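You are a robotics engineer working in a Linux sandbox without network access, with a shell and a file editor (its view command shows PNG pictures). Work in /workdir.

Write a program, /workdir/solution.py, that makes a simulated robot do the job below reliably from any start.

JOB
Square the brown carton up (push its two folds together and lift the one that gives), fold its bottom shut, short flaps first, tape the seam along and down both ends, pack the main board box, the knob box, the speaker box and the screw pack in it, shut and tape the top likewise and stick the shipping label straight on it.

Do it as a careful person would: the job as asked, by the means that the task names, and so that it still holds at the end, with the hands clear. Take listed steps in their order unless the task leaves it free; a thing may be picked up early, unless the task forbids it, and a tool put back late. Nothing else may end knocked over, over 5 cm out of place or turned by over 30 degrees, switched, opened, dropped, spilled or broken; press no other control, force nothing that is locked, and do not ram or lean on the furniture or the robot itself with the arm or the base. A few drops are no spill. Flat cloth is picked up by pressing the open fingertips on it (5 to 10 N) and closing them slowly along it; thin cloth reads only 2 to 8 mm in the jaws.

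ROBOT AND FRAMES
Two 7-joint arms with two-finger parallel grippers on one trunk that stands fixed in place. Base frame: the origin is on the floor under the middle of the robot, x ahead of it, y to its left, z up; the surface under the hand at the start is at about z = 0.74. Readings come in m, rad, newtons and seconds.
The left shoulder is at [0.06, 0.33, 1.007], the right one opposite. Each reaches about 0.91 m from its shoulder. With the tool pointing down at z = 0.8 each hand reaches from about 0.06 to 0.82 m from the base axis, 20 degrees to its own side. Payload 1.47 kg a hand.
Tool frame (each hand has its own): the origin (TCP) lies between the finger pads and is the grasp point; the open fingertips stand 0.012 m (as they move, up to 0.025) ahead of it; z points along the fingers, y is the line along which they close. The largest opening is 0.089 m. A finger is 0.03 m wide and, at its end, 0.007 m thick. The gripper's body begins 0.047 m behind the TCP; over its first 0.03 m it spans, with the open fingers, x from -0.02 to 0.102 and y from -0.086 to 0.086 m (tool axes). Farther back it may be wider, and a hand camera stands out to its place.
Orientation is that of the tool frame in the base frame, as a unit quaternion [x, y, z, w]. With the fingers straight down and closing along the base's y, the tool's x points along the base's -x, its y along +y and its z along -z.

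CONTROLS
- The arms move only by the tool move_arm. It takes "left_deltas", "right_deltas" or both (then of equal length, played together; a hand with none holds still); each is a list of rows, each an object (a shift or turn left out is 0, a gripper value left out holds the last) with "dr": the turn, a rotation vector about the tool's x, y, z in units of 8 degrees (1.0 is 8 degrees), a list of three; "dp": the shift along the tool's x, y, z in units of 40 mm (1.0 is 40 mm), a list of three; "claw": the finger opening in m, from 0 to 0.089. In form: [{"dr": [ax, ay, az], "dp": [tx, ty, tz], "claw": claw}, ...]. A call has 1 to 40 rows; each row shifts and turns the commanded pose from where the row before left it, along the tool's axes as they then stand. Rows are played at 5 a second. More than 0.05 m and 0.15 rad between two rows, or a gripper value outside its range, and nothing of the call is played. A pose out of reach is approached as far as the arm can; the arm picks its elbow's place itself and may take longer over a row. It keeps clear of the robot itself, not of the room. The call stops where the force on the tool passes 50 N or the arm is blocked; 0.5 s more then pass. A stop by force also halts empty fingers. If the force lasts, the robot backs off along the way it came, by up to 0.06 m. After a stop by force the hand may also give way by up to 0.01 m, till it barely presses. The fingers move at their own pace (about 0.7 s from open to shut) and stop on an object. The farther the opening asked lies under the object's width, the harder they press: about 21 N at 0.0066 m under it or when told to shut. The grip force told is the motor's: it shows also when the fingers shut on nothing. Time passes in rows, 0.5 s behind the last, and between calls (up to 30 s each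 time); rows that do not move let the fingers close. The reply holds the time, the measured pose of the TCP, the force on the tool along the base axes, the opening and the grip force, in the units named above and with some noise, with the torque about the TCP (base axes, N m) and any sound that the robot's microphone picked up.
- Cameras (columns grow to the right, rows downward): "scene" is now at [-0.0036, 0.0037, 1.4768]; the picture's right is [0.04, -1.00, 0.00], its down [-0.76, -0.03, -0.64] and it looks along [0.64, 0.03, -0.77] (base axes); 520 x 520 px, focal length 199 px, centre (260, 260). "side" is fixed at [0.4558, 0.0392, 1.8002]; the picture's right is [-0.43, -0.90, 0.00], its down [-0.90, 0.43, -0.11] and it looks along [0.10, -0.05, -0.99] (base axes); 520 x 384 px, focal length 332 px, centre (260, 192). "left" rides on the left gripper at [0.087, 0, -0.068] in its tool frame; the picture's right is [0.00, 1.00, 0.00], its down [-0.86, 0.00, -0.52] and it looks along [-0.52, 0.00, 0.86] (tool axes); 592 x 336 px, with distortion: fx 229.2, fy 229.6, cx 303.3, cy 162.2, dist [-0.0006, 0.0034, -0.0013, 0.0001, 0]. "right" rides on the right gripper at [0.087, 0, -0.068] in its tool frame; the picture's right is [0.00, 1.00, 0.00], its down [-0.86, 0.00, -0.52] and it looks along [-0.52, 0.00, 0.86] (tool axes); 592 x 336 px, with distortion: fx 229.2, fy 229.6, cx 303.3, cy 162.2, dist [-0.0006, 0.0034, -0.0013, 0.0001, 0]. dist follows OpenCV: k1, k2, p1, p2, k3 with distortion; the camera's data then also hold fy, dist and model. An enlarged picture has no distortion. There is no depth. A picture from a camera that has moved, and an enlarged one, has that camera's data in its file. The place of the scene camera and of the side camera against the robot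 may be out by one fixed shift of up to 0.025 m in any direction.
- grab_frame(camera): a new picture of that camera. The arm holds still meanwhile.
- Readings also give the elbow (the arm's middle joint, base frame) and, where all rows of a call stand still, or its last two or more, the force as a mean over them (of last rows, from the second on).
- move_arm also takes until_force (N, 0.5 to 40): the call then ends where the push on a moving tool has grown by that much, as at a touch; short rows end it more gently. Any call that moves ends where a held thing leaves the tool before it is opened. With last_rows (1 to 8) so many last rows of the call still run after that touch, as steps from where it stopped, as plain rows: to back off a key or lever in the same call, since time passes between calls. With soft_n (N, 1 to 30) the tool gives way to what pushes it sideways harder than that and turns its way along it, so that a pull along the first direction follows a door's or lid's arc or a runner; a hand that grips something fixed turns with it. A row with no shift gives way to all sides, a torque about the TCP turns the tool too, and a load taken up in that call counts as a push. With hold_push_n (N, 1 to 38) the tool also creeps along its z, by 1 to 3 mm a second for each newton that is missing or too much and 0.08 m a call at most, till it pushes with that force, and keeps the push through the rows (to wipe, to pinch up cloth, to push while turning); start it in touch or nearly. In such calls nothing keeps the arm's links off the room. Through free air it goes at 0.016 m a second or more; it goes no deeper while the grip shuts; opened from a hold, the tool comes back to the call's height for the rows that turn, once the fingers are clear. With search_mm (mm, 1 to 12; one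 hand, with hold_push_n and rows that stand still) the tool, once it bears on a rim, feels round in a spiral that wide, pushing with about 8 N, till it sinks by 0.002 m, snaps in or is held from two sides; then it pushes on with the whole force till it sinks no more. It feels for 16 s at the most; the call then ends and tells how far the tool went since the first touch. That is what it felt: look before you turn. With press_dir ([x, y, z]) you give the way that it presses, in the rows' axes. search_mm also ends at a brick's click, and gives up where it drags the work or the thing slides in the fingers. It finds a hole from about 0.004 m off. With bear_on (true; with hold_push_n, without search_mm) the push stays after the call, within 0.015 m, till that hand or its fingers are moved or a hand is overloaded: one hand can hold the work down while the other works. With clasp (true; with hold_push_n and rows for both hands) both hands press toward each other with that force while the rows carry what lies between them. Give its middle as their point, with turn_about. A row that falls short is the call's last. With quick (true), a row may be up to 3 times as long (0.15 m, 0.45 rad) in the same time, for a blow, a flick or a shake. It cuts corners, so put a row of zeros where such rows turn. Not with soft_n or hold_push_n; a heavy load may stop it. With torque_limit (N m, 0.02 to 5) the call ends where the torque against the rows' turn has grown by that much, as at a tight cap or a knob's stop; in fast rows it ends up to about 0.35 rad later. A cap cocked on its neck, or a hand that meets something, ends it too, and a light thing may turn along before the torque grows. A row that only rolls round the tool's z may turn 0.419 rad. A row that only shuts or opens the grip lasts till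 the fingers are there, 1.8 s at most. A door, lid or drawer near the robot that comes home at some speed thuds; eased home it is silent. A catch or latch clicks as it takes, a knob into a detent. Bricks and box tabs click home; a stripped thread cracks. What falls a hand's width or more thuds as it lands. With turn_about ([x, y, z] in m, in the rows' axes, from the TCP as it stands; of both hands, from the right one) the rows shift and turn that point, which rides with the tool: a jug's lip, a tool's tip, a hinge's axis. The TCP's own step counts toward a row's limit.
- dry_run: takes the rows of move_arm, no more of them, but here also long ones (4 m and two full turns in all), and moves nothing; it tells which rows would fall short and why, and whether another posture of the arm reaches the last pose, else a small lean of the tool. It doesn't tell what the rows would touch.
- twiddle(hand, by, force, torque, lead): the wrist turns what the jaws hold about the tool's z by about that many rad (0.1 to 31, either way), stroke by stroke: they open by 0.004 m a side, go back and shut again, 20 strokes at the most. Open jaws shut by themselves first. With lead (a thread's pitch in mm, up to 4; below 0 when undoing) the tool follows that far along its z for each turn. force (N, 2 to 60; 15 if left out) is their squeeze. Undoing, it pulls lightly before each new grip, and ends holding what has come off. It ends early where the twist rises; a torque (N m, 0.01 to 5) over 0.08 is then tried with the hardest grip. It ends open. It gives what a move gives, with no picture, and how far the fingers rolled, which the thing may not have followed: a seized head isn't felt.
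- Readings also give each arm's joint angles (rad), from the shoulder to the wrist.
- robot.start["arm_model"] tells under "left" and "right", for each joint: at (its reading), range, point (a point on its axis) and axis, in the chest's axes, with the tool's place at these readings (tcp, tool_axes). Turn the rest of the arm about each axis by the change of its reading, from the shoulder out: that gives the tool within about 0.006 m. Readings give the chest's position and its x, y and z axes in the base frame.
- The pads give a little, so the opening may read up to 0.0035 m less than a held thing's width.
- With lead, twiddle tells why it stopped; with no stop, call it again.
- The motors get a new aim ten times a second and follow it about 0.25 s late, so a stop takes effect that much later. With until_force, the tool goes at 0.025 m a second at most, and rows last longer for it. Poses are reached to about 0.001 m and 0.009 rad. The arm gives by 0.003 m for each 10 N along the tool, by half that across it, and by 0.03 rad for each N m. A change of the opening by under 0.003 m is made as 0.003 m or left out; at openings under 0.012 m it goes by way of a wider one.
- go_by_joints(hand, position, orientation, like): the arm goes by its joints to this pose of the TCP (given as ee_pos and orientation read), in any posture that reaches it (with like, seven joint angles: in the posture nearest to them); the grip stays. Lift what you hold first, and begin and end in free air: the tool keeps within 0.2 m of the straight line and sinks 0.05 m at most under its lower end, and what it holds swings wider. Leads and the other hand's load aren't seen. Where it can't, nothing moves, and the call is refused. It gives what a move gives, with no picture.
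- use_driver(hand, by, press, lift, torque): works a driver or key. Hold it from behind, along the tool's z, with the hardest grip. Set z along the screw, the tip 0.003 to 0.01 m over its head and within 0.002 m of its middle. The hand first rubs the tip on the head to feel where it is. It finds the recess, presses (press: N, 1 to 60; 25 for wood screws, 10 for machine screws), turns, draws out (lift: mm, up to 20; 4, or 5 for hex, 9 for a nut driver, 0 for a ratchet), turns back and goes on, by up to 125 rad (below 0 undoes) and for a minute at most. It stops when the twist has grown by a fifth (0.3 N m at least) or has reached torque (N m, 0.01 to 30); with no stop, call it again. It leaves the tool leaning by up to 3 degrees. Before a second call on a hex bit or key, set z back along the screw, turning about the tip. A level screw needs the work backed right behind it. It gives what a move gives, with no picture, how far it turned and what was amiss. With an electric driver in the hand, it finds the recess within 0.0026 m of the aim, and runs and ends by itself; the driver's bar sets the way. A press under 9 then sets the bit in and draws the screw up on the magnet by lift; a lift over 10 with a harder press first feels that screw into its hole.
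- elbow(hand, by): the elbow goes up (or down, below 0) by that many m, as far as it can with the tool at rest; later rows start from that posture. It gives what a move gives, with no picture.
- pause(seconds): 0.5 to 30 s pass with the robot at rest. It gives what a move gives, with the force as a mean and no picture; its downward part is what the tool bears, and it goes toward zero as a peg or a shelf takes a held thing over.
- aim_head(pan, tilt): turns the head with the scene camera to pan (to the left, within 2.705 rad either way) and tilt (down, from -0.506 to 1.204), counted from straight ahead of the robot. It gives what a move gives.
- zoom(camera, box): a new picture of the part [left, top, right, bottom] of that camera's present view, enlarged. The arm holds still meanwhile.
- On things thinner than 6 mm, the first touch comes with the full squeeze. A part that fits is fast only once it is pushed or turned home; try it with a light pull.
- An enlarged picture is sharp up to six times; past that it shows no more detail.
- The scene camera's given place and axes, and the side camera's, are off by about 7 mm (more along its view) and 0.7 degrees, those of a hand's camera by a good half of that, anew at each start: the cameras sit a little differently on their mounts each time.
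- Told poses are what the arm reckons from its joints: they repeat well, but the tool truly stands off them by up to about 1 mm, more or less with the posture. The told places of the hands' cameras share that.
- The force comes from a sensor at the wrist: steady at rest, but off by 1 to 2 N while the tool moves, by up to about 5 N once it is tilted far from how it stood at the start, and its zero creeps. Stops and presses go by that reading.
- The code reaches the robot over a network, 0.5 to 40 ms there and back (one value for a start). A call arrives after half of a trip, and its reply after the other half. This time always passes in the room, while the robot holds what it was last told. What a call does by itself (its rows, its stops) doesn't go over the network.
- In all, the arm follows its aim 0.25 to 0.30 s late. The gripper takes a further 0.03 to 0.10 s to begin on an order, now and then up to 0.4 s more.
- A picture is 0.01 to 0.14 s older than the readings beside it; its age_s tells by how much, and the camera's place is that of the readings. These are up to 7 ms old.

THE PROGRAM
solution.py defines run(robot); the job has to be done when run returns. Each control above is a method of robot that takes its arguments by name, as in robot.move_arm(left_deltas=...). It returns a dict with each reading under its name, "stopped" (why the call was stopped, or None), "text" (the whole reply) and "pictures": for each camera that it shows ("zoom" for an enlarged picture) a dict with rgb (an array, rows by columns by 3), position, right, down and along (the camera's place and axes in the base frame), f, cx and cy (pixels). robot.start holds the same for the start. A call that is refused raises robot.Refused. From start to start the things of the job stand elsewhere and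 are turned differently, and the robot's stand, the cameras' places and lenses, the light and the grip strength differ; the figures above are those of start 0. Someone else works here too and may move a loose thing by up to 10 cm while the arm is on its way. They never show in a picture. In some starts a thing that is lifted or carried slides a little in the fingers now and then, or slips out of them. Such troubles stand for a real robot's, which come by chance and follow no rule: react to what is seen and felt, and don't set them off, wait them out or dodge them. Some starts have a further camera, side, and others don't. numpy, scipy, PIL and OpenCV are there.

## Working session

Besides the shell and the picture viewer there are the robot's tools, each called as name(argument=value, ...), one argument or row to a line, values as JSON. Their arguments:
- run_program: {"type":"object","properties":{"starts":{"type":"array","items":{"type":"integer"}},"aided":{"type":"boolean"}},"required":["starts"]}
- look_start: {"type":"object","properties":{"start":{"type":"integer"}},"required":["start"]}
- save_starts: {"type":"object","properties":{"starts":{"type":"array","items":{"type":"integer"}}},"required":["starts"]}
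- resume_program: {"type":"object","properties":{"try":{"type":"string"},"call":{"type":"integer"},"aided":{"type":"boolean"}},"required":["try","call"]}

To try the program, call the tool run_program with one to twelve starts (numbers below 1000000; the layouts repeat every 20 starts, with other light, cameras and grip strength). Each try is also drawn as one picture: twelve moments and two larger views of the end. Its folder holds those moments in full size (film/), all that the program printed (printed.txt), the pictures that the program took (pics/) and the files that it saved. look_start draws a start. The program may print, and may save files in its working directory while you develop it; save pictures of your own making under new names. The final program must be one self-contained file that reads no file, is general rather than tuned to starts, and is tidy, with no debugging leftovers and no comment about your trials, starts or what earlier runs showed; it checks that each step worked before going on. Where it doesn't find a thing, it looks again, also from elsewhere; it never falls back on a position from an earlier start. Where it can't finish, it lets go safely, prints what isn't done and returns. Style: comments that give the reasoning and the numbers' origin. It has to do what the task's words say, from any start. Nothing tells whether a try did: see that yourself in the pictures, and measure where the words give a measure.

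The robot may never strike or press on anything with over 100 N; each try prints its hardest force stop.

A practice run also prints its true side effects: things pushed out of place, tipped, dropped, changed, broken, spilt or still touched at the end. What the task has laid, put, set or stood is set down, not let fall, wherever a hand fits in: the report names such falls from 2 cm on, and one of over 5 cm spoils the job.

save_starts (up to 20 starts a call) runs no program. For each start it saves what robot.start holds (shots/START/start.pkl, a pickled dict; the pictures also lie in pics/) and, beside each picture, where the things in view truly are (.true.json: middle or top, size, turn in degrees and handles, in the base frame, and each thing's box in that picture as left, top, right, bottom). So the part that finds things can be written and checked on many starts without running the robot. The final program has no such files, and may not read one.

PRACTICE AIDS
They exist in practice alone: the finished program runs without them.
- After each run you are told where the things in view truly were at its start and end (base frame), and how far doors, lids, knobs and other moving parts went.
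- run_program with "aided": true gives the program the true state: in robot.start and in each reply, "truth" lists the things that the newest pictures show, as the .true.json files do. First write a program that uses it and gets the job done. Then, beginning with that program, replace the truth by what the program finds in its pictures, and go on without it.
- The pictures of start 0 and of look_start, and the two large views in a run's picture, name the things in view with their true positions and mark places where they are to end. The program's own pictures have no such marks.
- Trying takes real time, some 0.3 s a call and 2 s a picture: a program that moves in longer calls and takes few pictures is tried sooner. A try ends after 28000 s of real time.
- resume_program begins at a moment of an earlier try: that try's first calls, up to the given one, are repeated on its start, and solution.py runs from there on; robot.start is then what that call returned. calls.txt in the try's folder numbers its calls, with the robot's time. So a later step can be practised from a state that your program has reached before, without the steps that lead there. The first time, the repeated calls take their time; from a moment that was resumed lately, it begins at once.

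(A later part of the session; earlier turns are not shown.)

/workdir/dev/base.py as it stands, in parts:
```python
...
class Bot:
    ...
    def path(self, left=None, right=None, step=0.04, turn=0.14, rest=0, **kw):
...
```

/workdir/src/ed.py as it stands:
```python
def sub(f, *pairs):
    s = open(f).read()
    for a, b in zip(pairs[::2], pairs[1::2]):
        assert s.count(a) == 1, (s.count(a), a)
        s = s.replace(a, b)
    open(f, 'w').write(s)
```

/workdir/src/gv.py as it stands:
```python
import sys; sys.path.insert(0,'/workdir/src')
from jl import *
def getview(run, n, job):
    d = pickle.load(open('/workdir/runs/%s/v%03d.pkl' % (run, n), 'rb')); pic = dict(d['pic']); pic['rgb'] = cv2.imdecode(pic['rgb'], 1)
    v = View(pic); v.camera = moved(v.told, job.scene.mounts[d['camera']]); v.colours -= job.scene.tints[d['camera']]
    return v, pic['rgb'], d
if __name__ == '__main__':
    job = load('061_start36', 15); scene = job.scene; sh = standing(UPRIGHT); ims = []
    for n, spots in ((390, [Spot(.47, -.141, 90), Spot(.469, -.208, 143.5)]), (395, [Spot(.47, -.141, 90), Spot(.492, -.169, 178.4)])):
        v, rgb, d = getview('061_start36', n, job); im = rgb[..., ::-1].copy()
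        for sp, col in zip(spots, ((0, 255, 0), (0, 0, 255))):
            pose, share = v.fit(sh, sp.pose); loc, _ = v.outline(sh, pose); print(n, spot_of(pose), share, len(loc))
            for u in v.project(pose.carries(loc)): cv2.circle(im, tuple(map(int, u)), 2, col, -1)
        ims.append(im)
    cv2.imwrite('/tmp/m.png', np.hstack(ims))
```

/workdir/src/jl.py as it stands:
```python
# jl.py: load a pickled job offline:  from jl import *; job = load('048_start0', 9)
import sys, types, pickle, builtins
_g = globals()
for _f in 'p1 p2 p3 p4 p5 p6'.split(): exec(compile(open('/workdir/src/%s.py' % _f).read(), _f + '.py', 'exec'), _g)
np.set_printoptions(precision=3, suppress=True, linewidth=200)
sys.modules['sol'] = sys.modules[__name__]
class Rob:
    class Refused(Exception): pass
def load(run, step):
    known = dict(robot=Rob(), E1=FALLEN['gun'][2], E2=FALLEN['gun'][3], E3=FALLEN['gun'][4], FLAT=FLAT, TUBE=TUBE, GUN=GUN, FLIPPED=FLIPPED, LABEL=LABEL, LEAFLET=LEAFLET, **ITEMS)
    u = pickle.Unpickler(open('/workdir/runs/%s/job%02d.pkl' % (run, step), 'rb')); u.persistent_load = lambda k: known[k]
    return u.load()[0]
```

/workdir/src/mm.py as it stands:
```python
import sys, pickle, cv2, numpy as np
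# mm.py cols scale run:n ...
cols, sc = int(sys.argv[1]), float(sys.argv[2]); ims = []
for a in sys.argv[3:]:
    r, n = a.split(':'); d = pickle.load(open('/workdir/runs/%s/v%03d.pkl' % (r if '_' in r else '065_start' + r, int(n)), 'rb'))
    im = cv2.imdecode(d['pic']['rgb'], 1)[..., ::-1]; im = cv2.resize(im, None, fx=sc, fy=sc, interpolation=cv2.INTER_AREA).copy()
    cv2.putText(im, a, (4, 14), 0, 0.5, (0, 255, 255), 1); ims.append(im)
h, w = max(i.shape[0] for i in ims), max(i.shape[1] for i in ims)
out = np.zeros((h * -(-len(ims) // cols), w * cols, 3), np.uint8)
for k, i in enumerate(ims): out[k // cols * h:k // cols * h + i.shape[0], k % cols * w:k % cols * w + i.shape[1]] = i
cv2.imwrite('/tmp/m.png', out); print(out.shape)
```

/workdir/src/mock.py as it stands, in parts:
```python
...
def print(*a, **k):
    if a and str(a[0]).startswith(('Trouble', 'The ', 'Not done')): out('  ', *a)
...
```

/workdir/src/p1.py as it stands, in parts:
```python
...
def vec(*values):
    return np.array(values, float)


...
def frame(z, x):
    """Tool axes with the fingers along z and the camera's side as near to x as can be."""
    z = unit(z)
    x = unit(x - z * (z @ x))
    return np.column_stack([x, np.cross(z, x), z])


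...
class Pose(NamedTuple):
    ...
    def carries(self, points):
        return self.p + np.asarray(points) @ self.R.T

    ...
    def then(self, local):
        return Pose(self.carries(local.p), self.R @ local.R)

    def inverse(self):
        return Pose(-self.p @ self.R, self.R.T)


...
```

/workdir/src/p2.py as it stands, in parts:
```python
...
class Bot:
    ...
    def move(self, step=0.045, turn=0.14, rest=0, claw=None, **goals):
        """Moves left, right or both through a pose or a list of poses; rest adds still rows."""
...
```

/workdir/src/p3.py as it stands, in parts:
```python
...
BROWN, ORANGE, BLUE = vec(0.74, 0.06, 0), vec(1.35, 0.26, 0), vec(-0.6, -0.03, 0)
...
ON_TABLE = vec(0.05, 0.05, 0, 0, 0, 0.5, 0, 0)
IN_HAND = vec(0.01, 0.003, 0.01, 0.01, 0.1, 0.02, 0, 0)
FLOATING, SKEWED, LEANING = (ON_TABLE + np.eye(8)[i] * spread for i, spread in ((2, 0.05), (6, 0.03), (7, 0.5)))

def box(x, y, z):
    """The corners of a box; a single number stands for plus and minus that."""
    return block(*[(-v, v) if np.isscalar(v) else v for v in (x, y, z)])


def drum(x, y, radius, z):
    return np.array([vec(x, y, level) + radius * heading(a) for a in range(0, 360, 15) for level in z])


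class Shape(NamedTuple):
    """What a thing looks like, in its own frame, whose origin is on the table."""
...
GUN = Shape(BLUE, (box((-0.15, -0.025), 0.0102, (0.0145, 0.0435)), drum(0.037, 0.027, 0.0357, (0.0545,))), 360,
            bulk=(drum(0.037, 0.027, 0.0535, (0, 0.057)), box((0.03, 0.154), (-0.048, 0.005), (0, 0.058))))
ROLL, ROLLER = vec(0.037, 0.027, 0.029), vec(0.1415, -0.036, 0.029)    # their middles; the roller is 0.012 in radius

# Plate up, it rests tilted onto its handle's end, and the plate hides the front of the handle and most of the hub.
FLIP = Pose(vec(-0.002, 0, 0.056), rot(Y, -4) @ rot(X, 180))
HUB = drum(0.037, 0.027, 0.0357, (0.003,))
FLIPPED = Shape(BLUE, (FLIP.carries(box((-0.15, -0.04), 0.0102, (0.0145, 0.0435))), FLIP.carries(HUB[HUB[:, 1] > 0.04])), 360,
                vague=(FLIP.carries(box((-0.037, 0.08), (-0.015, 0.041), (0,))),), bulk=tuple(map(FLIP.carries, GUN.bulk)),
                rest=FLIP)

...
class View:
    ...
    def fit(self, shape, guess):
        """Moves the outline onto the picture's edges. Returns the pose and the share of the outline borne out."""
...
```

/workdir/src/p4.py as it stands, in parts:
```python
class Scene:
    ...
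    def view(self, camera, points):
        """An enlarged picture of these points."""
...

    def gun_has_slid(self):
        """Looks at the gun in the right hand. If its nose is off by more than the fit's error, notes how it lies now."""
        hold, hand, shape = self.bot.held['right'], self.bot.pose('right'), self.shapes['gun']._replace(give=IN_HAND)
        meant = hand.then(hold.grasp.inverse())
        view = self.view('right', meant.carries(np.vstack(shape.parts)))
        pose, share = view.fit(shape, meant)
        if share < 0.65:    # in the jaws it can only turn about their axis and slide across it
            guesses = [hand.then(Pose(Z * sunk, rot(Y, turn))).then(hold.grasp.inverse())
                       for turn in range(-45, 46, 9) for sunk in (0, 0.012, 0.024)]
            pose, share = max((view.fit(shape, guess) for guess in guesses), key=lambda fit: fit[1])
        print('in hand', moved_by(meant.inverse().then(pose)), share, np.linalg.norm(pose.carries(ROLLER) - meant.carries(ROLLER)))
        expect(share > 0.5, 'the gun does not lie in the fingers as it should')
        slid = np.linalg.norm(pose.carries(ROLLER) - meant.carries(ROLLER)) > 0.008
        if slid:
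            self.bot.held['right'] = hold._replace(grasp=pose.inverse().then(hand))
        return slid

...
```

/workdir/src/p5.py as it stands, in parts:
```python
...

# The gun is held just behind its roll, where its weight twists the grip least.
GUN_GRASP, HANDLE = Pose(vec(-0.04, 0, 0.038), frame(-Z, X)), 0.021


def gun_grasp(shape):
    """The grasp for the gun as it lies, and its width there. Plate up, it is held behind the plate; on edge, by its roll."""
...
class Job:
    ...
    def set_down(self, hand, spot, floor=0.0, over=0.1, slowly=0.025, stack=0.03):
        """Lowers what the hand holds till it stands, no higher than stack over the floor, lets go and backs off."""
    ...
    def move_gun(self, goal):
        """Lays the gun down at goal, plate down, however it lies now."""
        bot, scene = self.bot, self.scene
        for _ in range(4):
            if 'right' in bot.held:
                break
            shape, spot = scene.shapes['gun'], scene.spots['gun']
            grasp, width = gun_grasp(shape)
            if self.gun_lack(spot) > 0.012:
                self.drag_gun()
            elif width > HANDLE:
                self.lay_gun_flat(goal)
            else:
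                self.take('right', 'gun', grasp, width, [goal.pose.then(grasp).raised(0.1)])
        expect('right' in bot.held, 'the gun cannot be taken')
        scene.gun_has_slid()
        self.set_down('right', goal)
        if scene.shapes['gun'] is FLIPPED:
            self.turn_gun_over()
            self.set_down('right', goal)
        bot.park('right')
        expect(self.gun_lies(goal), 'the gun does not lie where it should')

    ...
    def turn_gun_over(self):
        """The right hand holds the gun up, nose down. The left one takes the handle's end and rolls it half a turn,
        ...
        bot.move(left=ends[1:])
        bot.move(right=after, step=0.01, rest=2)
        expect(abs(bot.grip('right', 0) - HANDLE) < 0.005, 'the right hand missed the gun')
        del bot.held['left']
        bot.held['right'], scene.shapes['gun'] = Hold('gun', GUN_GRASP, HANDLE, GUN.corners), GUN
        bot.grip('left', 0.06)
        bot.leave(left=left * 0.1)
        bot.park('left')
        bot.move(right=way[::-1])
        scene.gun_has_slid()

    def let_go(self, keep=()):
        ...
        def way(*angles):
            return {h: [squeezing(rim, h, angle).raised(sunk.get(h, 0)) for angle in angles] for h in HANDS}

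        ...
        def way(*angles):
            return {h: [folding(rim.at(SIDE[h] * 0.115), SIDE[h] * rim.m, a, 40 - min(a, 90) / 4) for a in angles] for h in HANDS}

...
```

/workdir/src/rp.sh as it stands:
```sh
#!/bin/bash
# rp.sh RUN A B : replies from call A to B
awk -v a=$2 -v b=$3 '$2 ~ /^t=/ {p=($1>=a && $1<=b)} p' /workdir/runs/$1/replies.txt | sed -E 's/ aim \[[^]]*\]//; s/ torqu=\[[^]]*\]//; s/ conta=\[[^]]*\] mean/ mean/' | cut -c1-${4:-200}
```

View /tmp/m.png

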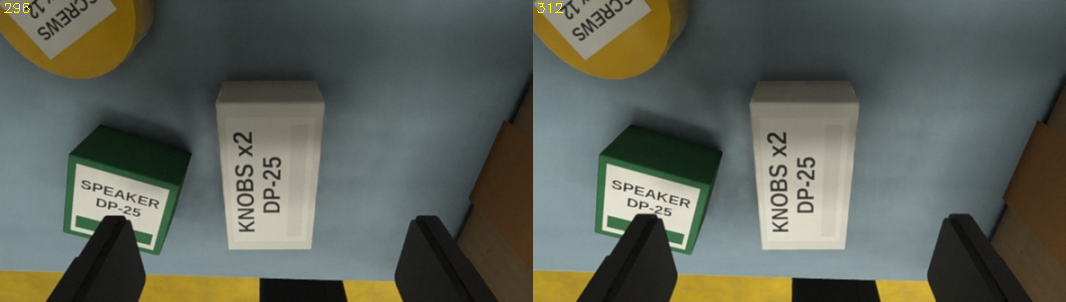

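```bash
cd /workdir/runs; ls 065_start55 | tr '\n' ' '; echo; ls 065_start55/pics | wc -l; ls 065_start55/pics | head -8; ls 065_start55/pics | tail -4; ls 065_start57 | tr '\n' ' '; ls 065_start57/pics | wc -l; grep -n "^17[6-9]\|^22[0-1]" 065_start55/calls.txt | cut -c1-150
```

```text
calls.txt film film.png job00.pkl job01.pkl job02.pkl job03.pkl job04.pkl job05.pkl job06.pkl job07.pkl job08.pkl log.txt pics printed.txt replies.txt solution.py v005.pkl v006.pkl v007.pkl v008.pkl v009.pkl v012.pkl v015.pkl v020.pkl v023.pkl v025.pkl v026.pkl v027.pkl v028.pkl v029.pkl v030.pkl v031.pkl v032.pkl v033.pkl v034.pkl v035.pkl v036.pkl v037.pkl v038.pkl v039.pkl v040.pkl v041.pkl v046.pkl v057.pkl v058.pkl v059.pkl v060.pkl v061.pkl v062.pkl v063.pkl v064.pkl v065.pkl v066.pkl v067.pkl v068.pkl v069.pkl v070.pkl v073.pkl v084.pkl v087.pkl v088.pkl v091.pkl v105.pkl v106.pkl v109.pkl v115.pkl v119.pkl v133.pkl v136.pkl v143.pkl v144.pkl v147.pkl v156.pkl v157.pkl v159.pkl v163.pkl v168.pkl v177.pkl v193.pkl v194.pkl v198.pkl v200.pkl v202.pkl v206.pkl v211.pkl v219.pkl v238.pkl v240.pkl 
154
000_left.json
000_left.png
000_right.json
000_right.png
000_scene.json
000_scene.png
000_side.json
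000_side.png
276_zoom.json
276_zoom.png
278_zoom.json
278_zoom.png
calls.txt film film.png job00.pkl job01.pkl job02.pkl job03.pkl job04.pkl job05.pkl job06.pkl job07.pkl job08.pkl job09.pkl job10.pkl job11.pkl job12.pkl job13.pkl job14.pkl job15.pkl job16.pkl job17.pkl job18.pkl job19.pkl job20.pkl job21.pkl job22.pkl job23.pkl job24.pkl log.txt pics printed.txt replies.txt solution.py v005.pkl v006.pkl v007.pkl v008.pkl v009.pkl v012.pkl v015.pkl v019.pkl v022.pkl v024.pkl v025.pkl v026.pkl v027.pkl v028.pkl v029.pkl v030.pkl v031.pkl v032.pkl v033.pkl v034.pkl v035.pkl v036.pkl v037.pkl v038.pkl v039.pkl v040.pkl v045.pkl v056.pkl v057.pkl v058.pkl v059.pkl v060.pkl v061.pkl v062.pkl v063.pkl v064.pkl v065.pkl v066.pkl v067.pkl v068.pkl v069.pkl v072.pkl v083.pkl v086.pkl v087.pkl v090.pkl v103.pkl v104.pkl v107.pkl v113.pkl v117.pkl v131.pkl v134.pkl v141.pkl v142.pkl v145.pkl v154.pkl v155.pkl v157.pkl v161.pkl v167.pkl v175.pkl v215.pkl v216.pkl v217.pkl v219.pkl v234.pkl v235.pkl v239.pkl v241.pkl v244.pkl v258.pkl v259.pkl v262.pkl v264.pkl v271.pkl v273.pkl v278.pkl v285.pkl v301.pkl v303.pkl v304.pkl v309.pkl v316.pkl v332.pkl v334.pkl v335.pkl v336.pkl v341.pkl v348.pkl v359.pkl v361.pkl v362.pkl v363.pkl v368.pkl v375.pkl v386.pkl v387.pkl v390.pkl v396.pkl v400.pkl v414.pkl v417.pkl v424.pkl v425.pkl v428.pkl v437.pkl v438.pkl v440.pkl v444.pkl v449.pkl v457.pkl v497.pkl v498.pkl v499.pkl v501.pkl v508.pkl v509.pkl v513.pkl v516.pkl v521.pkl v524.pkl v527.pkl v556.pkl v557.pkl 260
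176:176 352.2 s pause
177:177 352.2 s zoom
178:178 353.8 s move_arm
179:179 355.5 s move_arm
220:220 446.7 s move_arm
221:221 448.1 s move_arm
```

```bash
cd /workdir/src; python3 mm.py 3 0.7 55:177 55:219 55:240 57:219 53:199 51:507 40:231 41:480 40:362
```

```text
Traceback (most recent call last):
  File "/workdir/src/mm.py", line 5, in <module>
    r, n = a.split(':'); d = pickle.load(open('/workdir/runs/%s/v%03d.pkl' % (r if '_' in r else '065_start' + r, int(n)), 'rb'))
                                         ~~~~^^^^^^^^^^^^^^^^^^^^^^^^^^^^^^^^^^^^^^^^^^^^^^^^^^^^^^^^^^^^^^^^^^^^^^^^^^^^^^^^^^^
FileNotFoundError: [Errno 2] No such file or directory: '/workdir/runs/065_start41/v480.pkl'
```

```bash
cd /workdir/src; python3 mm.py 3 0.7 55:177 55:219 55:240 57:219 53:199 51:507 40:231 41:479 40:361
```

```text
(702, 1242, 3)
```

View /tmp/m.png

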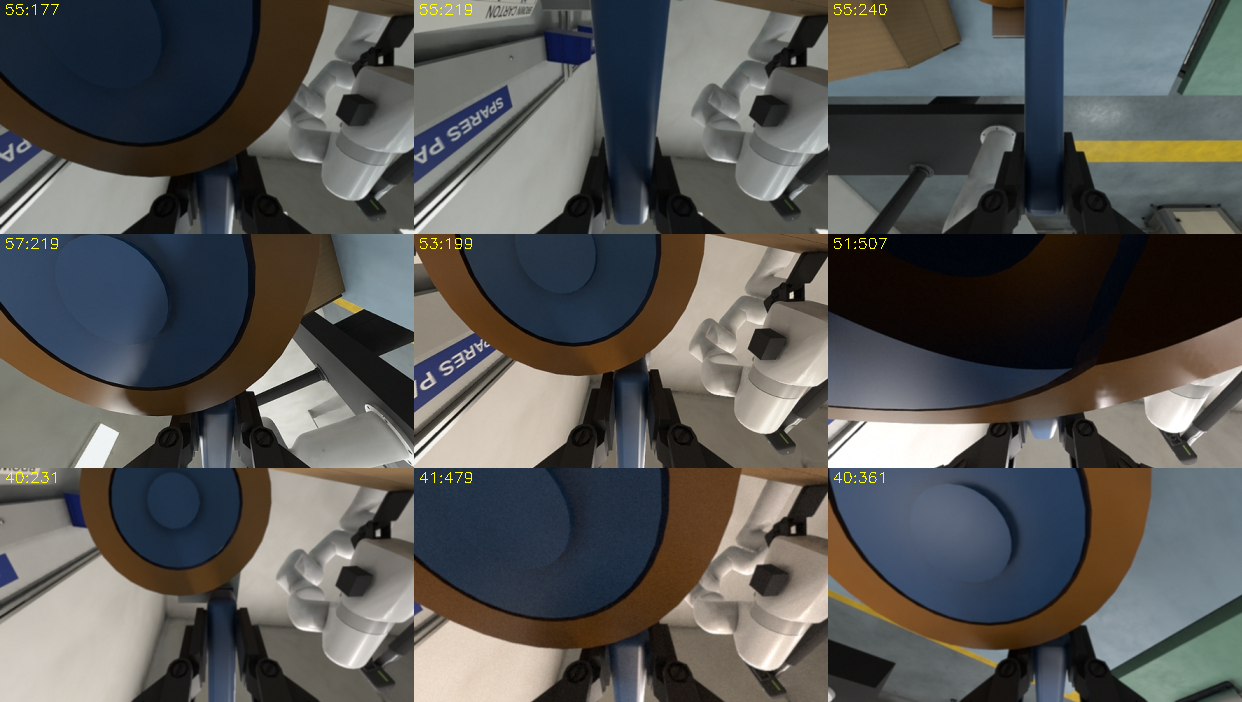

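```bash
cd /workdir/runs; sed -n '/^#1 /,/^#3 /p' 065_start40/log.txt | cut -c1-120 | awk '/REFUSED/{r++; next} {if (r) print "   (refused x" r ")"; r=0; print}' | grep -v "look.*scene" | head -50; echo; grep -n REFUSED 065_start40/log.txt | cut -c1-60 | awk '{print $3}' | tr '\n' ' '; echo; grep -B6 -A12 "TROUBLE call 299" 065_start58/log.txt | cut -c1-150; ../src/rp.sh 065_start58 297 299 260
```

```text
#1 make room: call 38 t=44 cpu=16
  look 50 screw pack right [ 0.806 -0.066  6.597] 0.85 err 0.4 -1.6 4.6 
    held 54 screw pack [-0.6  0.4 16.4] tilt 0 0 yaw -33
   (refused x3)
    held 58 screw pack [-1.   0.1 16.5] tilt 0 0 yaw -33
   (refused x19)
TROUBLE call 77 the right hand finds no clear way run/make_room/move_aside/shift/set_down/reach
    held 78 screw pack [-1.1  0.5 16.2] tilt 0 0 yaw -33
    held 79 screw pack [-1.1  0.5 16.2] tilt 0 0 yaw -33
    held 80 screw pack [-1.3  0.4 16.5] tilt 0 0 yaw -33
    held 81 screw pack [-1.3  0.4 16.1] tilt 0 0 yaw -33
    held 82 screw pack [-0.3  0.5 16.5] tilt 0 0 yaw -33
   joints 85 right [-2.5  0.7  2.4  2.1 -0.5  1.7  0. ] t=118
   joints 95 left [-0.4  0.8  1.   1.7 -1.9  0.4  1.3] t=127
  look 100 screw pack left [  0.81   -0.065 -25.782] 0.72 err 3.2 0.1 2.2 
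  look 100 screw pack left [  0.81   -0.065 -25.782] 0.72 err 3.2 0.1 2.2 
  look 106 screw pack right [  0.807  -0.066 -18.335] 0.86 err 0.2 -0.9 -5.3 
    held 110 screw pack [-0.4  0.7 17.7] tilt 0 0 yaw -2
    held 111 screw pack [-0.2  0.2 17.2] tilt 0 0 yaw -2
    held 112 screw pack [-0.4  0.2 16.6] tilt 0 0 yaw -3
    held 113 screw pack [ 0.1  0.3 17.6] tilt 0 0 yaw -3
   joints 116 right [-2.5  0.7  2.4  2.1 -0.5  1.7  0. ] t=192
#2 square the carton up: call 117 t=192 cpu=76
sunk left 0.0001863951378928027
sunk right -0.0012854352989907242
bite 15.643944228022567 15.821535166066692
lean 3.795782251335848
#3 stand it on its head: call 142 t=252 cpu=81

55 56 57 59 60 61 62 63 64 65 66 67 68 69 70 71 72 73 74 75 76 77 239 240 241 242 243 244 245 246 247 248 249 250 251 252 253 254 
   joints 286 left [-0.   0.   0.9  2.1 -0.   0.5  0. ] t=583
contains main board box 61.4 54.599999999999994
#12 pack the knob box: call 289 t=586 cpu=70
  look 291 carton scene [ 0.471 -0.14  90.2  ] 0.98 err -0.3 -0.4 0.2 ([0.379, -0.14, 0.79], 90.0, 90) ftf=0.3 ltf=0.0 lw=89.2
  look 292 knob box scene [0.469 0.096 3.271] 1.00 err -1.5 1.1 0.3 
  look 297 knob box left [0.471 0.096 3.138] 1.00 err 0.7 1.3 0.1 
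TROUBLE call 299 the fingers met something at the knob box run/<lambda>/pack/take/lift
  look 307 carton scene [ 0.471 -0.14  90.279] 1.00 err -0.3 0.1 0.3 ([0.379, -0.14, 0.79], 90.0, 90) ftf=0.3 ltf=0.0 lw=89.2
  look 308 knob box scene [0.469 0.096 3.285] 1.00 err -1.4 1.2 0.3 
  look 309 carton scene [ 0.471 -0.14  90.321] 0.98 err -0.3 -0.1 0.3 ([0.379, -0.14, 0.79], 90.0, 90) ftf=0.3 ltf=0.0 lw=89.2
  look 318 carton scene [ 0.472 -0.213 90.461] 0.99 err -0.4 0.8 0.5 ([0.38, -0.215, 0.79], 90.0, 90) btf=-0.0 fbf=90.0 ftf=-0.2 lbf=89.7 ltf=0.0 lw=8
  look 324 speaker box left [  0.455   0.165 -17.138] 1.00 err 0.2 1.3 -0.1 
    held 328 speaker box [-0.1 -1.  15.7] tilt 0 0 yaw -0
    held 329 speaker box [-0.  -1.2 15.7] tilt 0 0 yaw 0
    held 330 speaker box [-0.4 -0.7 15.2] tilt 0 0 yaw -0
    held 331 speaker box [ 0.5 -1.1 15.4] tilt 0 0 yaw -0
  look 339 knob box left [0.471 0.096 3.233] 1.00 err 0.6 1.1 0.2 
    held 343 knob box [-1.   0.1 14.5] tilt 0 0 yaw 0
    held 344 knob box [-0.6 -0.5 14.1] tilt 1 0 yaw -0
298 t=600.5 pack/take/lift/move {} 
    left ee_po=[0.4806, 0.0969, 0.8127] mean =[-0.09, -0.56, -1.08] gripp=0.0539 joint=[0.014, 0.398, 0.489, 2.03, -0.122, 0.913, 0.614] g=0.1
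299 t=603.2 take/lift/touch {'until_force': 6} stopped in row 11 (left hand): the force on the tool changed by as much as was asked; the commanded pose now lies on the row's line, as far along as the tool got
    left ee_po=[0.4757, 0.0965, 0.7838] conta=[-0.2, -0.7, 0.9] gripp=0.0539 joint=[0.037, 0.447, 0.466, 2.058, -0.154, 0.84, 0.637] g=0.3
```

```bash
cd /workdir/src; ./rp.sh 065_start40 53 58 230; ./rp.sh 065_start40 237 256 230 | tail -12; grep -n "go_by_joints" ../runs/065_start40/calls.txt | head -5; grep -n "def go_by_joints" -A28 mock.py | head -60
```

```text
53 t=88.7 shift/take/lift/grip {} 
    right ee_po=[0.8012, -0.0638, 0.7714] mean =[0.39, 0.76, 0.94] gripp=0.0459 joint=[-2.506, -1.306, 2.613, 0.764, 0.148, 0.824, -2.231] g=25.1
54 t=90.8 shift/take/lift/move {} 
    right ee_po=[0.8015, -0.064, 0.8708] conta=[-0.2, 0.6, -0.1] gripp=0.0459 joint=[-2.499, -1.173, 2.58, 0.73, 0.162, 0.986, -2.286] g=24.6
58 t=96.5 set_down/reach/transit/move {} 
    right ee_po=[0.3579, -0.4777, 1.0987] conta=[0.3, 0.7, 0.1] gripp=0.0459 joint=[-2.48, 1.23, 2.574, 2.471, -0.874, 1.44, -2.409] g=24.8
237 t=468.6 park/reach/transit/move {} 
    left ee_po=[0.3596, 0.48, 1.1017] conta=[-0.3, 0.2, 0.0] gripp=0.0812 joint=[-0.733, -0.487, 0.199, 2.103, 0.093, 1.517, -0.559] g=0.1
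238 t=469.3 let_go/give_way/leave/move {} 
    right ee_po=[0.6888, -0.312, 1.1504] mean =[-0.79, -6.15, -0.48] gripp=0.0221 joint=[-0.435, 0.897, 0.11, 0.855, 1.412, 1.965, 1.22] g=25.1
255 t=476.8 run/let_go/set_down/reach/transit {'hand': 'right'} 
    right ee_po=[0.3602, -0.4803, 1.0998] conta=[0.3, 0.1, -3.4] gripp=0.0221 joint=[-0.18, -0.632, -0.332, 2.244, 0.061, 1.353, -1.025] g=25.3
256 t=479.6 let_go/set_down/reach/move {} 
    right ee_po=[0.6362, -0.5435, 0.9014] conta=[0.1, 0.0, -3.6] gripp=0.0221 joint=[-0.122, 0.461, -0.365, 1.702, 0.532, 0.911, -1.311] g=24.6
3:3 11.8 s go_by_joints
13:13 27.2 s go_by_joints
16:16 31.3 s go_by_joints
20:20 39.2 s go_by_joints
23:23 44.5 s go_by_joints
83:    def go_by_joints(s, hand, position, orientation, like):
84-        q0 = s.q[hand]; s.jumps += 1
85-        if np.linalg.norm(s.fk(hand).p - position) < 0.02: s.spins += 1
86-        if VERBOSE: out('    joints', hand, np.round(like, 1), where())
87-        for t in np.linspace(0, 1, 12): s.q[hand] = q0 + (np.array([like]) - q0) * t; s.watch()
88-        s.cmd[hand] = Pose(vec(*position), Rotation.from_quat(orientation).as_matrix())
89-        for _ in range(3): s.q[hand], e, _ = s.arms[hand].step(s.q[hand], s.cmd[hand])
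90-        s.t += 4; return s.reply()
91-    def pause(s, seconds): s.t += seconds; return s.reply()
92-    def aim_head(s, **k): return s.reply()
93-def survey(self):
94-    n = self.bot.robot.n; l = L[n]; e = EDGE[n]; self.bot.park(*HANDS)
95-    self.table = np.float32([[e, -0.75], [e + 0.7, -0.75], [e + 0.7, 0.45], [e, 0.45]]).reshape(-1, 1, 2)
96-    self.note('carton', FLAT, Spot(*l['carton'])); self.note('gun', GUN, Spot(*l['gun'])); self.note('label', LABEL, Spot(*l['shipping label']))
97-    self.note('leaflet', LEAFLET, Spot(e + 0.465, -0.25, 0))
98-    for k in ITEMS: self.note(k, ITEMS[k], Spot(*l[k]))
99-    spot = self.spots['carton']
100-    for hand in HANDS:
101-        for lean, x, back, height in ((31, -1, 0.1, 0.24), (0, 1, 0.08, 0.27)):
102-            pose = spot.pose.then(Pose(vec(-0.09 + SIDE[hand] * 0.05, back, height), leaning(Y, lean, x * Y))); self.bot.reach(hand, pose.shifted(self.bot.arms[hand].pull(pose.p, 0.64)))
103-        self.bot.park(hand)
104-def look(self, name, shape, around, radius, camera='scene', turn=180):
105-    return self.note(name, shape, around).pose
106-Scene.look = look
107-Scene.survey = survey; Scene.look = look; Scene.stands = lambda s, n, *a: True; Scene.view = lambda *a: None; Scene.gun_has_slid = lambda *a: False
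108-Job.taped = lambda *a: True; moved_by = lambda p: 0; Scene.view_of = lambda *a: type('V', (), {'fit': lambda s, sh, p: (p, 1)})()
109-def contains(self, name): self.scene.overlook('left', self.scene.spots['carton'], 0.38); return True
110-Job.contains = contains
111-_n = [0]
```

```bash
cd /workdir/src; cat > hub.py <<'E'
import glob, os, re
from gv import *
data = []
for d in sorted(glob.glob('/workdir/runs/06[15]_*') + glob.glob('/workdir/runs/048_*')):
    run = os.path.basename(d)
    try: job = load(run, 2)
    except Exception as e: print(run, 'no job', type(e)); continue
    for f in sorted(glob.glob(d + '/v*.pkl')):
        n = int(f[-7:-4])
        if n < 100: continue
        p = pickle.load(open(f, 'rb'))
        t = {t['name']: t for t in p['truth'] or []}.get('blue tape gun')
        if p['camera'] != 'right' or not t: continue
        cam = Pose(vec(*p['pic']['position']), np.column_stack([p['pic'][k] for k in ('right', 'down', 'along')]))
        hand = cam.then(job.scene.rides['right'].inverse()); meant = hand.then(GUN_GRASP.inverse())
        c = meant.inverse().carries(t['centre'])
        if abs(c[1] - 0.017) < 0.006 and np.linalg.norm(c) < 0.16 and hand.p[2] > 0.84:
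            data.append((run, n, meant.p, meant.R, (c - (0, 0.017, 0.029)) * 1000))
pickle.dump(data, open('/tmp/hub.pkl', 'wb')); print(len(data))
E
python3 hub.py; cat > hub2.py <<'E'
from gv import *
data = pickle.load(open('/tmp/hub.pkl', 'rb')); jobs = {}
S = Shape(BLUE, GUN.parts[1:], ground=ORANGE, give=vec(0.01, 0.002, 0.01, 0, 0, 0, 0, 0))
for run, n, p, R, c in data:
    job = jobs.setdefault(run, None) or load(run, 2); jobs[run] = job
    v, rgb, d = getview(run, n, job); meant = Pose(p, R)
    pose, share = v.fit(S, meant); e = meant.inverse().then(pose).p * 1000
    print('%s:%d true %4.0f %4.0f fit %4.1f %4.1f %4.1f %.2f' % (run[1:3] + run[9:], n, c[0], c[2], *e, share), end=' | ')
E
python3 hub2.py | fold -w 212
```

```text
115
480:175 true   -0   -0 fit  0.3 -1.1  0.7 1.00 | 480:220 true   -0    0 fit  0.9 -1.6  2.0 1.00 | 480:517 true   -1   -0 fit -0.0 -1.2  1.4 1.00 | 480:563 true    5    0 fit  6.0 -1.4  1.3 1.00 | 4817:177 true   
 2   -0 fit  2.6 -2.1  1.2 1.00 | 4817:222 true    2    1 fit  2.9 -2.4  2.3 1.00 | 4817:449 true    3   -0 fit  3.3 -2.2  1.4 1.00 | 4817:493 true    3    0 fit  3.5 -2.4  2.3 1.00 | 4819:181 true   -1    1 fit 
 0.6 -1.4  2.2 1.00 | 4819:226 true    4    1 fit  4.9 -1.7  2.2 1.00 | 4819:482 true   -2    2 fit -0.2 -1.4  3.0 1.00 | 4819:526 true   -1    2 fit  0.1 -1.5  3.0 1.00 | 483:179 true    2   -0 fit  3.8 -2.0  1.
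9 1.00 | 483:225 true    9   -0 fit  9.5 -2.3  1.4 1.00 | 483:453 true    2    0 fit  3.3 -2.1  2.3 1.00 | 483:498 true    3    1 fit  3.3 -2.2  2.2 1.00 | 484:161 true    3   -1 fit  4.0 -1.5  0.9 1.00 | 484:206
 true    3   -1 fit  4.3 -2.0  1.8 1.00 | 484:431 true    2   -1 fit  3.1 -1.6  1.6 1.00 | 484:475 true    5   -0 fit  6.7 -1.8  0.6 1.00 | 489:160 true    5   -1 fit  5.2 -1.2  1.1 1.00 | 6121:160 true    1   -1
 fit  0.8 -0.4  2.0 1.00 | 6121:202 true    0   -1 fit  1.3 -0.7  2.5 0.93 | 6121:429 true    1   -1 fit  1.6 -0.5  2.0 1.00 | 6121:470 true    0   -0 fit  1.8 -0.6  2.0 0.94 | 6122:174 true   -2    1 fit  0.0 -0
.8  2.6 1.00 | 6122:219 true   -2    2 fit  0.6 -0.9  3.2 0.92 | 6122:460 true   -2    1 fit -0.4 -0.7  2.0 1.00 | 6122:505 true    0    1 fit  2.8 -0.9  1.9 0.90 | 6125:178 true    0    1 fit  0.1 -1.9  1.9 0.99
 | 6125:220 true   -1    1 fit  0.9 -2.1  2.9 0.91 | 6125:445 true    0    2 fit -0.4 -1.8  2.5 1.00 | 6125:487 true   -2    1 fit  0.2 -2.0  2.7 0.90 | 6126:191 true    2    0 fit  2.8  0.1  2.1 1.00 | 6126:237 
true    2   -0 fit  3.0 -0.3  3.0 0.95 | 6126:479 true    2   -0 fit  2.8  0.2  1.8 1.00 | 6126:521 true    2    0 fit  3.1 -0.3  3.3 0.94 | 613:177 true    2    0 fit  3.3 -1.3  2.5 1.00 | 613:257 true    2    0
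 fit  2.2 -0.5  1.1 0.96 | 613:284 true    3    0 fit  3.8 -1.4  2.3 1.00 | 613:367 true    3    1 fit  3.9 -1.5  2.1 1.00 | 6130:204 true    3    1 fit  2.7 -1.6  1.5 1.00 | 6130:231 true    3    0 fit  2.4 -1.7
  1.5 1.00 | 6130:272 true    4    0 fit  2.9 -2.0  1.9 0.93 | 6130:496 true    5    1 fit  4.1 -1.8  2.5 1.00 | 6130:542 true    5    1 fit  4.4 -2.2  3.3 0.95 | 6131:191 true    1    0 fit  3.4 -0.7  2.7 1.00 |
 6131:234 true    3    1 fit  3.7 -1.1  2.9 0.92 | 6131:459 true    2   -0 fit  3.5 -0.8  2.3 1.00 | 6131:500 true    8    0 fit  8.7 -1.3  2.4 0.93 | 6136:193 true    3    0 fit  3.5 -2.3  1.9 1.00 | 6136:236 tr
ue    3    1 fit  3.9 -2.6  3.3 0.92 | 6138:175 true    0    2 fit  1.9 -2.1  3.5 1.00 | 6138:218 true    0    2 fit  2.3 -2.4  3.9 0.94 | 617:175 true   -3    0 fit  0.0 -1.7  2.3 1.00 | 617:220 true   -2    1 f
it  0.6 -2.1  3.0 0.93 | 617:485 true   -2   -0 fit  0.2 -1.6  1.5 1.00 | 617:512 true   -2    0 fit  0.6 -1.8  2.1 1.00 | 617:556 true   -1    0 fit  0.9 -1.9  2.3 0.95 | 619:159 true    1   -0 fit  1.6 -0.9  1.
8 1.00 | 619:202 true    1   -0 fit  2.1 -1.3  2.9 0.92 | 619:429 true    0   -1 fit  1.3 -1.0  1.8 0.99 | 619:472 true    0   -1 fit  1.7 -1.1  1.8 0.96 | 6540:231 true   -2  -38 fit  3.1 -0.0 -45.9 0.91 | 6540:
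290 true   -0   -1 fit  2.7 -0.1  1.9 1.00 | 6540:334 true    1    0 fit  3.2 -0.4  2.9 0.93 | 6540:361 true    1    1 fit  1.9  0.3  2.0 1.00 | 6540:619 true    1   -1 fit  2.8 -0.2  1.9 1.00 | 6540:664 true    
1   -0 fit  3.2 -0.2  2.1 0.93 | 6541:160 true    1    1 fit  1.7 -2.0  2.1 1.00 | 6541:203 true    1    2 fit  2.3 -2.2  2.7 1.00 | 6541:479 true    1    2 fit  1.9 -1.9  2.1 1.00 | 6541:522 true    2    2 fit  
2.1 -2.0  2.1 1.00 | 6543:179 true    1   -1 fit  1.9 -1.4  1.9 1.00 | 6543:221 true    0   -1 fit  2.5 -1.6  2.4 1.00 | 6543:446 true   -0   -1 fit  1.1 -1.2  2.2 1.00 | 6543:487 true    1   -1 fit  1.7 -1.4  2.
4 1.00 | 6546:190 true   -1    0 fit  1.4 -2.1  3.2 1.00 | 6546:235 true   -1    0 fit  2.0 -2.5  4.3 1.00 | 6546:512 true   -1   -0 fit  1.3 -2.2  3.2 1.00 | 6546:556 true   -1   -0 fit  1.7 -2.5  4.1 0.99 | 654
9:161 true    0   -1 fit  1.1 -1.3  0.9 1.00 | 6549:203 true    1   -1 fit  1.7 -1.7  1.8 1.00 | 6549:427 true    1   -0 fit  1.7 -1.3  2.0 1.00 | 6549:468 true    1   -0 fit  2.3 -1.5  2.3 0.98 | 6551:190 true  
 -1   -0 fit  0.6 -1.3  2.4 1.00 | 6551:235 true   -1    1 fit  1.2 -1.6  3.3 0.95 | 6551:507 true   32   34 fit 14.7 -6.7 26.2 0.50 | 6551:541 true   -1    0 fit  0.4 -0.9  2.0 0.99 | 6551:568 true    0    1 fit
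  1.4 -1.1  2.4 1.00 | 6551:611 true   -1    3 fit  1.6 -1.6  7.6 0.92 | 6553:199 true    3  -19 fit  4.1 -1.1 -23.4 1.00 | 6553:241 true    1    1 fit  2.4 -1.4  0.9 1.00 | 6553:285 true    2    1 fit  3.2 -1.8 
 2.2 1.00 | 6553:509 true    1    1 fit  2.9 -1.5  1.6 1.00 | 6553:552 true    2    1 fit  3.3 -1.6  1.7 1.00 | 6554:175 true    2   -1 fit  3.0 -0.5  2.0 1.00 | 6554:218 true    3    0 fit  3.5 -1.1  3.1 1.00 | 
6554:532 true    2   -0 fit  3.1 -0.6  2.3 1.00 | 6554:574 true    3   -1 fit  3.5 -0.9  2.3 1.00 | 6555:177 true    3   -1 fit  3.1 -1.9 -0.8 1.00 | 6555:219 true   83    4 fit -2.4 -0.3  2.3 0.27 | 6555:240 tru
e   72  -69 fit -3.1  5.4 21.3 0.20 | 6556:192 true    1    1 fit  2.3 -2.6  1.8 1.00 | 6556:232 true    2    1 fit  2.7 -3.0  2.8 1.00 | 6556:472 true    2    1 fit  2.7 -2.5  2.8 1.00 | 6556:514 true    2    2 
fit  3.1 -2.7  3.0 1.00 | 6557:175 true   -2   -1 fit -0.0 -1.8  2.7 1.00 | 6557:219 true   -2   -0 fit  0.6 -1.9  2.8 0.96 | 6557:457 true   -1   -1 fit  0.4 -1.7  2.4 1.00 | 6557:501 true   -1   -0 fit  0.9 -1.
8  2.4 0.96 | 6558:176 true   -0    2 fit  0.6 -1.6  3.6 1.00 | 6558:221 true   -1    2 fit  1.1 -1.8  3.9 0.94 | 6558:513 true   -1    1 fit  0.4 -1.5  3.3 1.00 | 6558:556 true   -1    2 fit  0.8 -1.6  3.3 0.96 
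| 
```

```bash
cd /workdir/src; for f in 2 3 4 5; do cp p$f.py p${f}_v6.py; done; python3 - <<'E'
import ed, re
s = open('p4.py').read()
a, b = s.index('    def gun_has_slid'), s.index('    def survey')
s = s[:a] + '''    def gun_has_slid(self):
        """The right hand's camera looks straight onto the hub of the gun in its jaws. The nose is 2.3 times as far from
        the grip as the hub is, and may be off by 8 mm."""
        meant = self.bot.pose('right').then(GUN_GRASP.inverse())
        pose, share = self.view('right', meant.carries(GUN.corners)).fit(HUB, meant)
        along, _, across = meant.inverse().carries(pose.p)
        print('in hand', round(along, 4), round(across, 4), share)
        return share < 0.7 or math.hypot(along, 2.3 * across) > 0.008

''' + s[b:]
open('p4.py', 'w').write(s)
ed.sub('p3.py', "IN_HAND = vec(0.01, 0.003, 0.01, 0.01, 0.1, 0.02, 0, 0)\n", "IN_HAND = vec(0.01, 0.002, 0.01, 0, 0, 0, 0, 0)\n",
 "HUB = drum(0.037, 0.027, 0.0357, (0.003,))\nFLIPPED = Shape(BLUE, (FLIP.carries(box((-0.15, -0.04), 0.0102, (0.0145, 0.0435))), FLIP.carries(HUB[HUB[:, 1] > 0.04])), 360,\n",
 "FLIPPED = Shape(BLUE, (FLIP.carries(box((-0.15, -0.04), 0.0102, (0.0145, 0.0435))),\n                       FLIP.carries([p for p in drum(0.037, 0.027, 0.0357, (0.003,)) if p[1] > 0.04])), 360,\n",
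 "the roller is 0.012 in radius\n", """the roller is 0.012 in radius
HUB = Shape(BLUE, (drum(0.0385, 0.0255, 0.0357, (0.0566,)),), ground=ORANGE, give=IN_HAND)    # as seen from close by

# The gun is held just behind its roll, where its weight twists the grip least.
GUN_GRASP, HANDLE = Pose(vec(-0.04, 0, 0.038), frame(-Z, X)), 0.021
""")
ed.sub('p5.py', """# The gun is held just behind its roll, where its weight twists the grip least.
GUN_GRASP, HANDLE = Pose(vec(-0.04, 0, 0.038), frame(-Z, X)), 0.021


""", "",
"""        scene.gun_has_slid()
        self.set_down('right', goal)
        if scene.shapes['gun'] is FLIPPED:
            self.turn_gun_over()
            self.set_down('right', goal)
""", """        self.lay_gun(goal)
        if scene.shapes['gun'] is FLIPPED:
            self.turn_gun_over()
            self.lay_gun(goal)
""",
"""        scene.gun_has_slid()
        bot.move(right=hanging[0].then(FLIP.inverse()).then(bot.held['right'].grasp), step=0.01)
""", "",
"""        bot.move(right=way[::-1])
        scene.gun_has_slid()
""", """        bot.move(right=way[::-1])
""")
E
grep -n "set_down" p5.py; grep -n "HUB" *.py | grep -v "_v[0-9]" | cut -c1-120
```

```text
221:    def set_down(self, hand, spot, floor=0.0, over=0.1, slowly=0.025, stack=0.03):
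304:        self.set_down('right', spot)
377:                    self.set_down(hand, scene.spots[bot.held[hand].name], slowly=0.09, stack=0.09)
452:                            self.set_down(hand, target)
859:        self.set_down('left', slot, FLOOR, OVER, OVER - 0.01, UPRIGHT - FLOOR - height - 0.02)
p3.py:67:HUB = Shape(BLUE, (drum(0.0385, 0.0255, 0.0357, (0.0566,)),), ground=ORANGE, give=IN_HAND)    # as seen from cl
p4.py:108:        pose, share = self.view('right', meant.carries(GUN.corners)).fit(HUB, meant)
```

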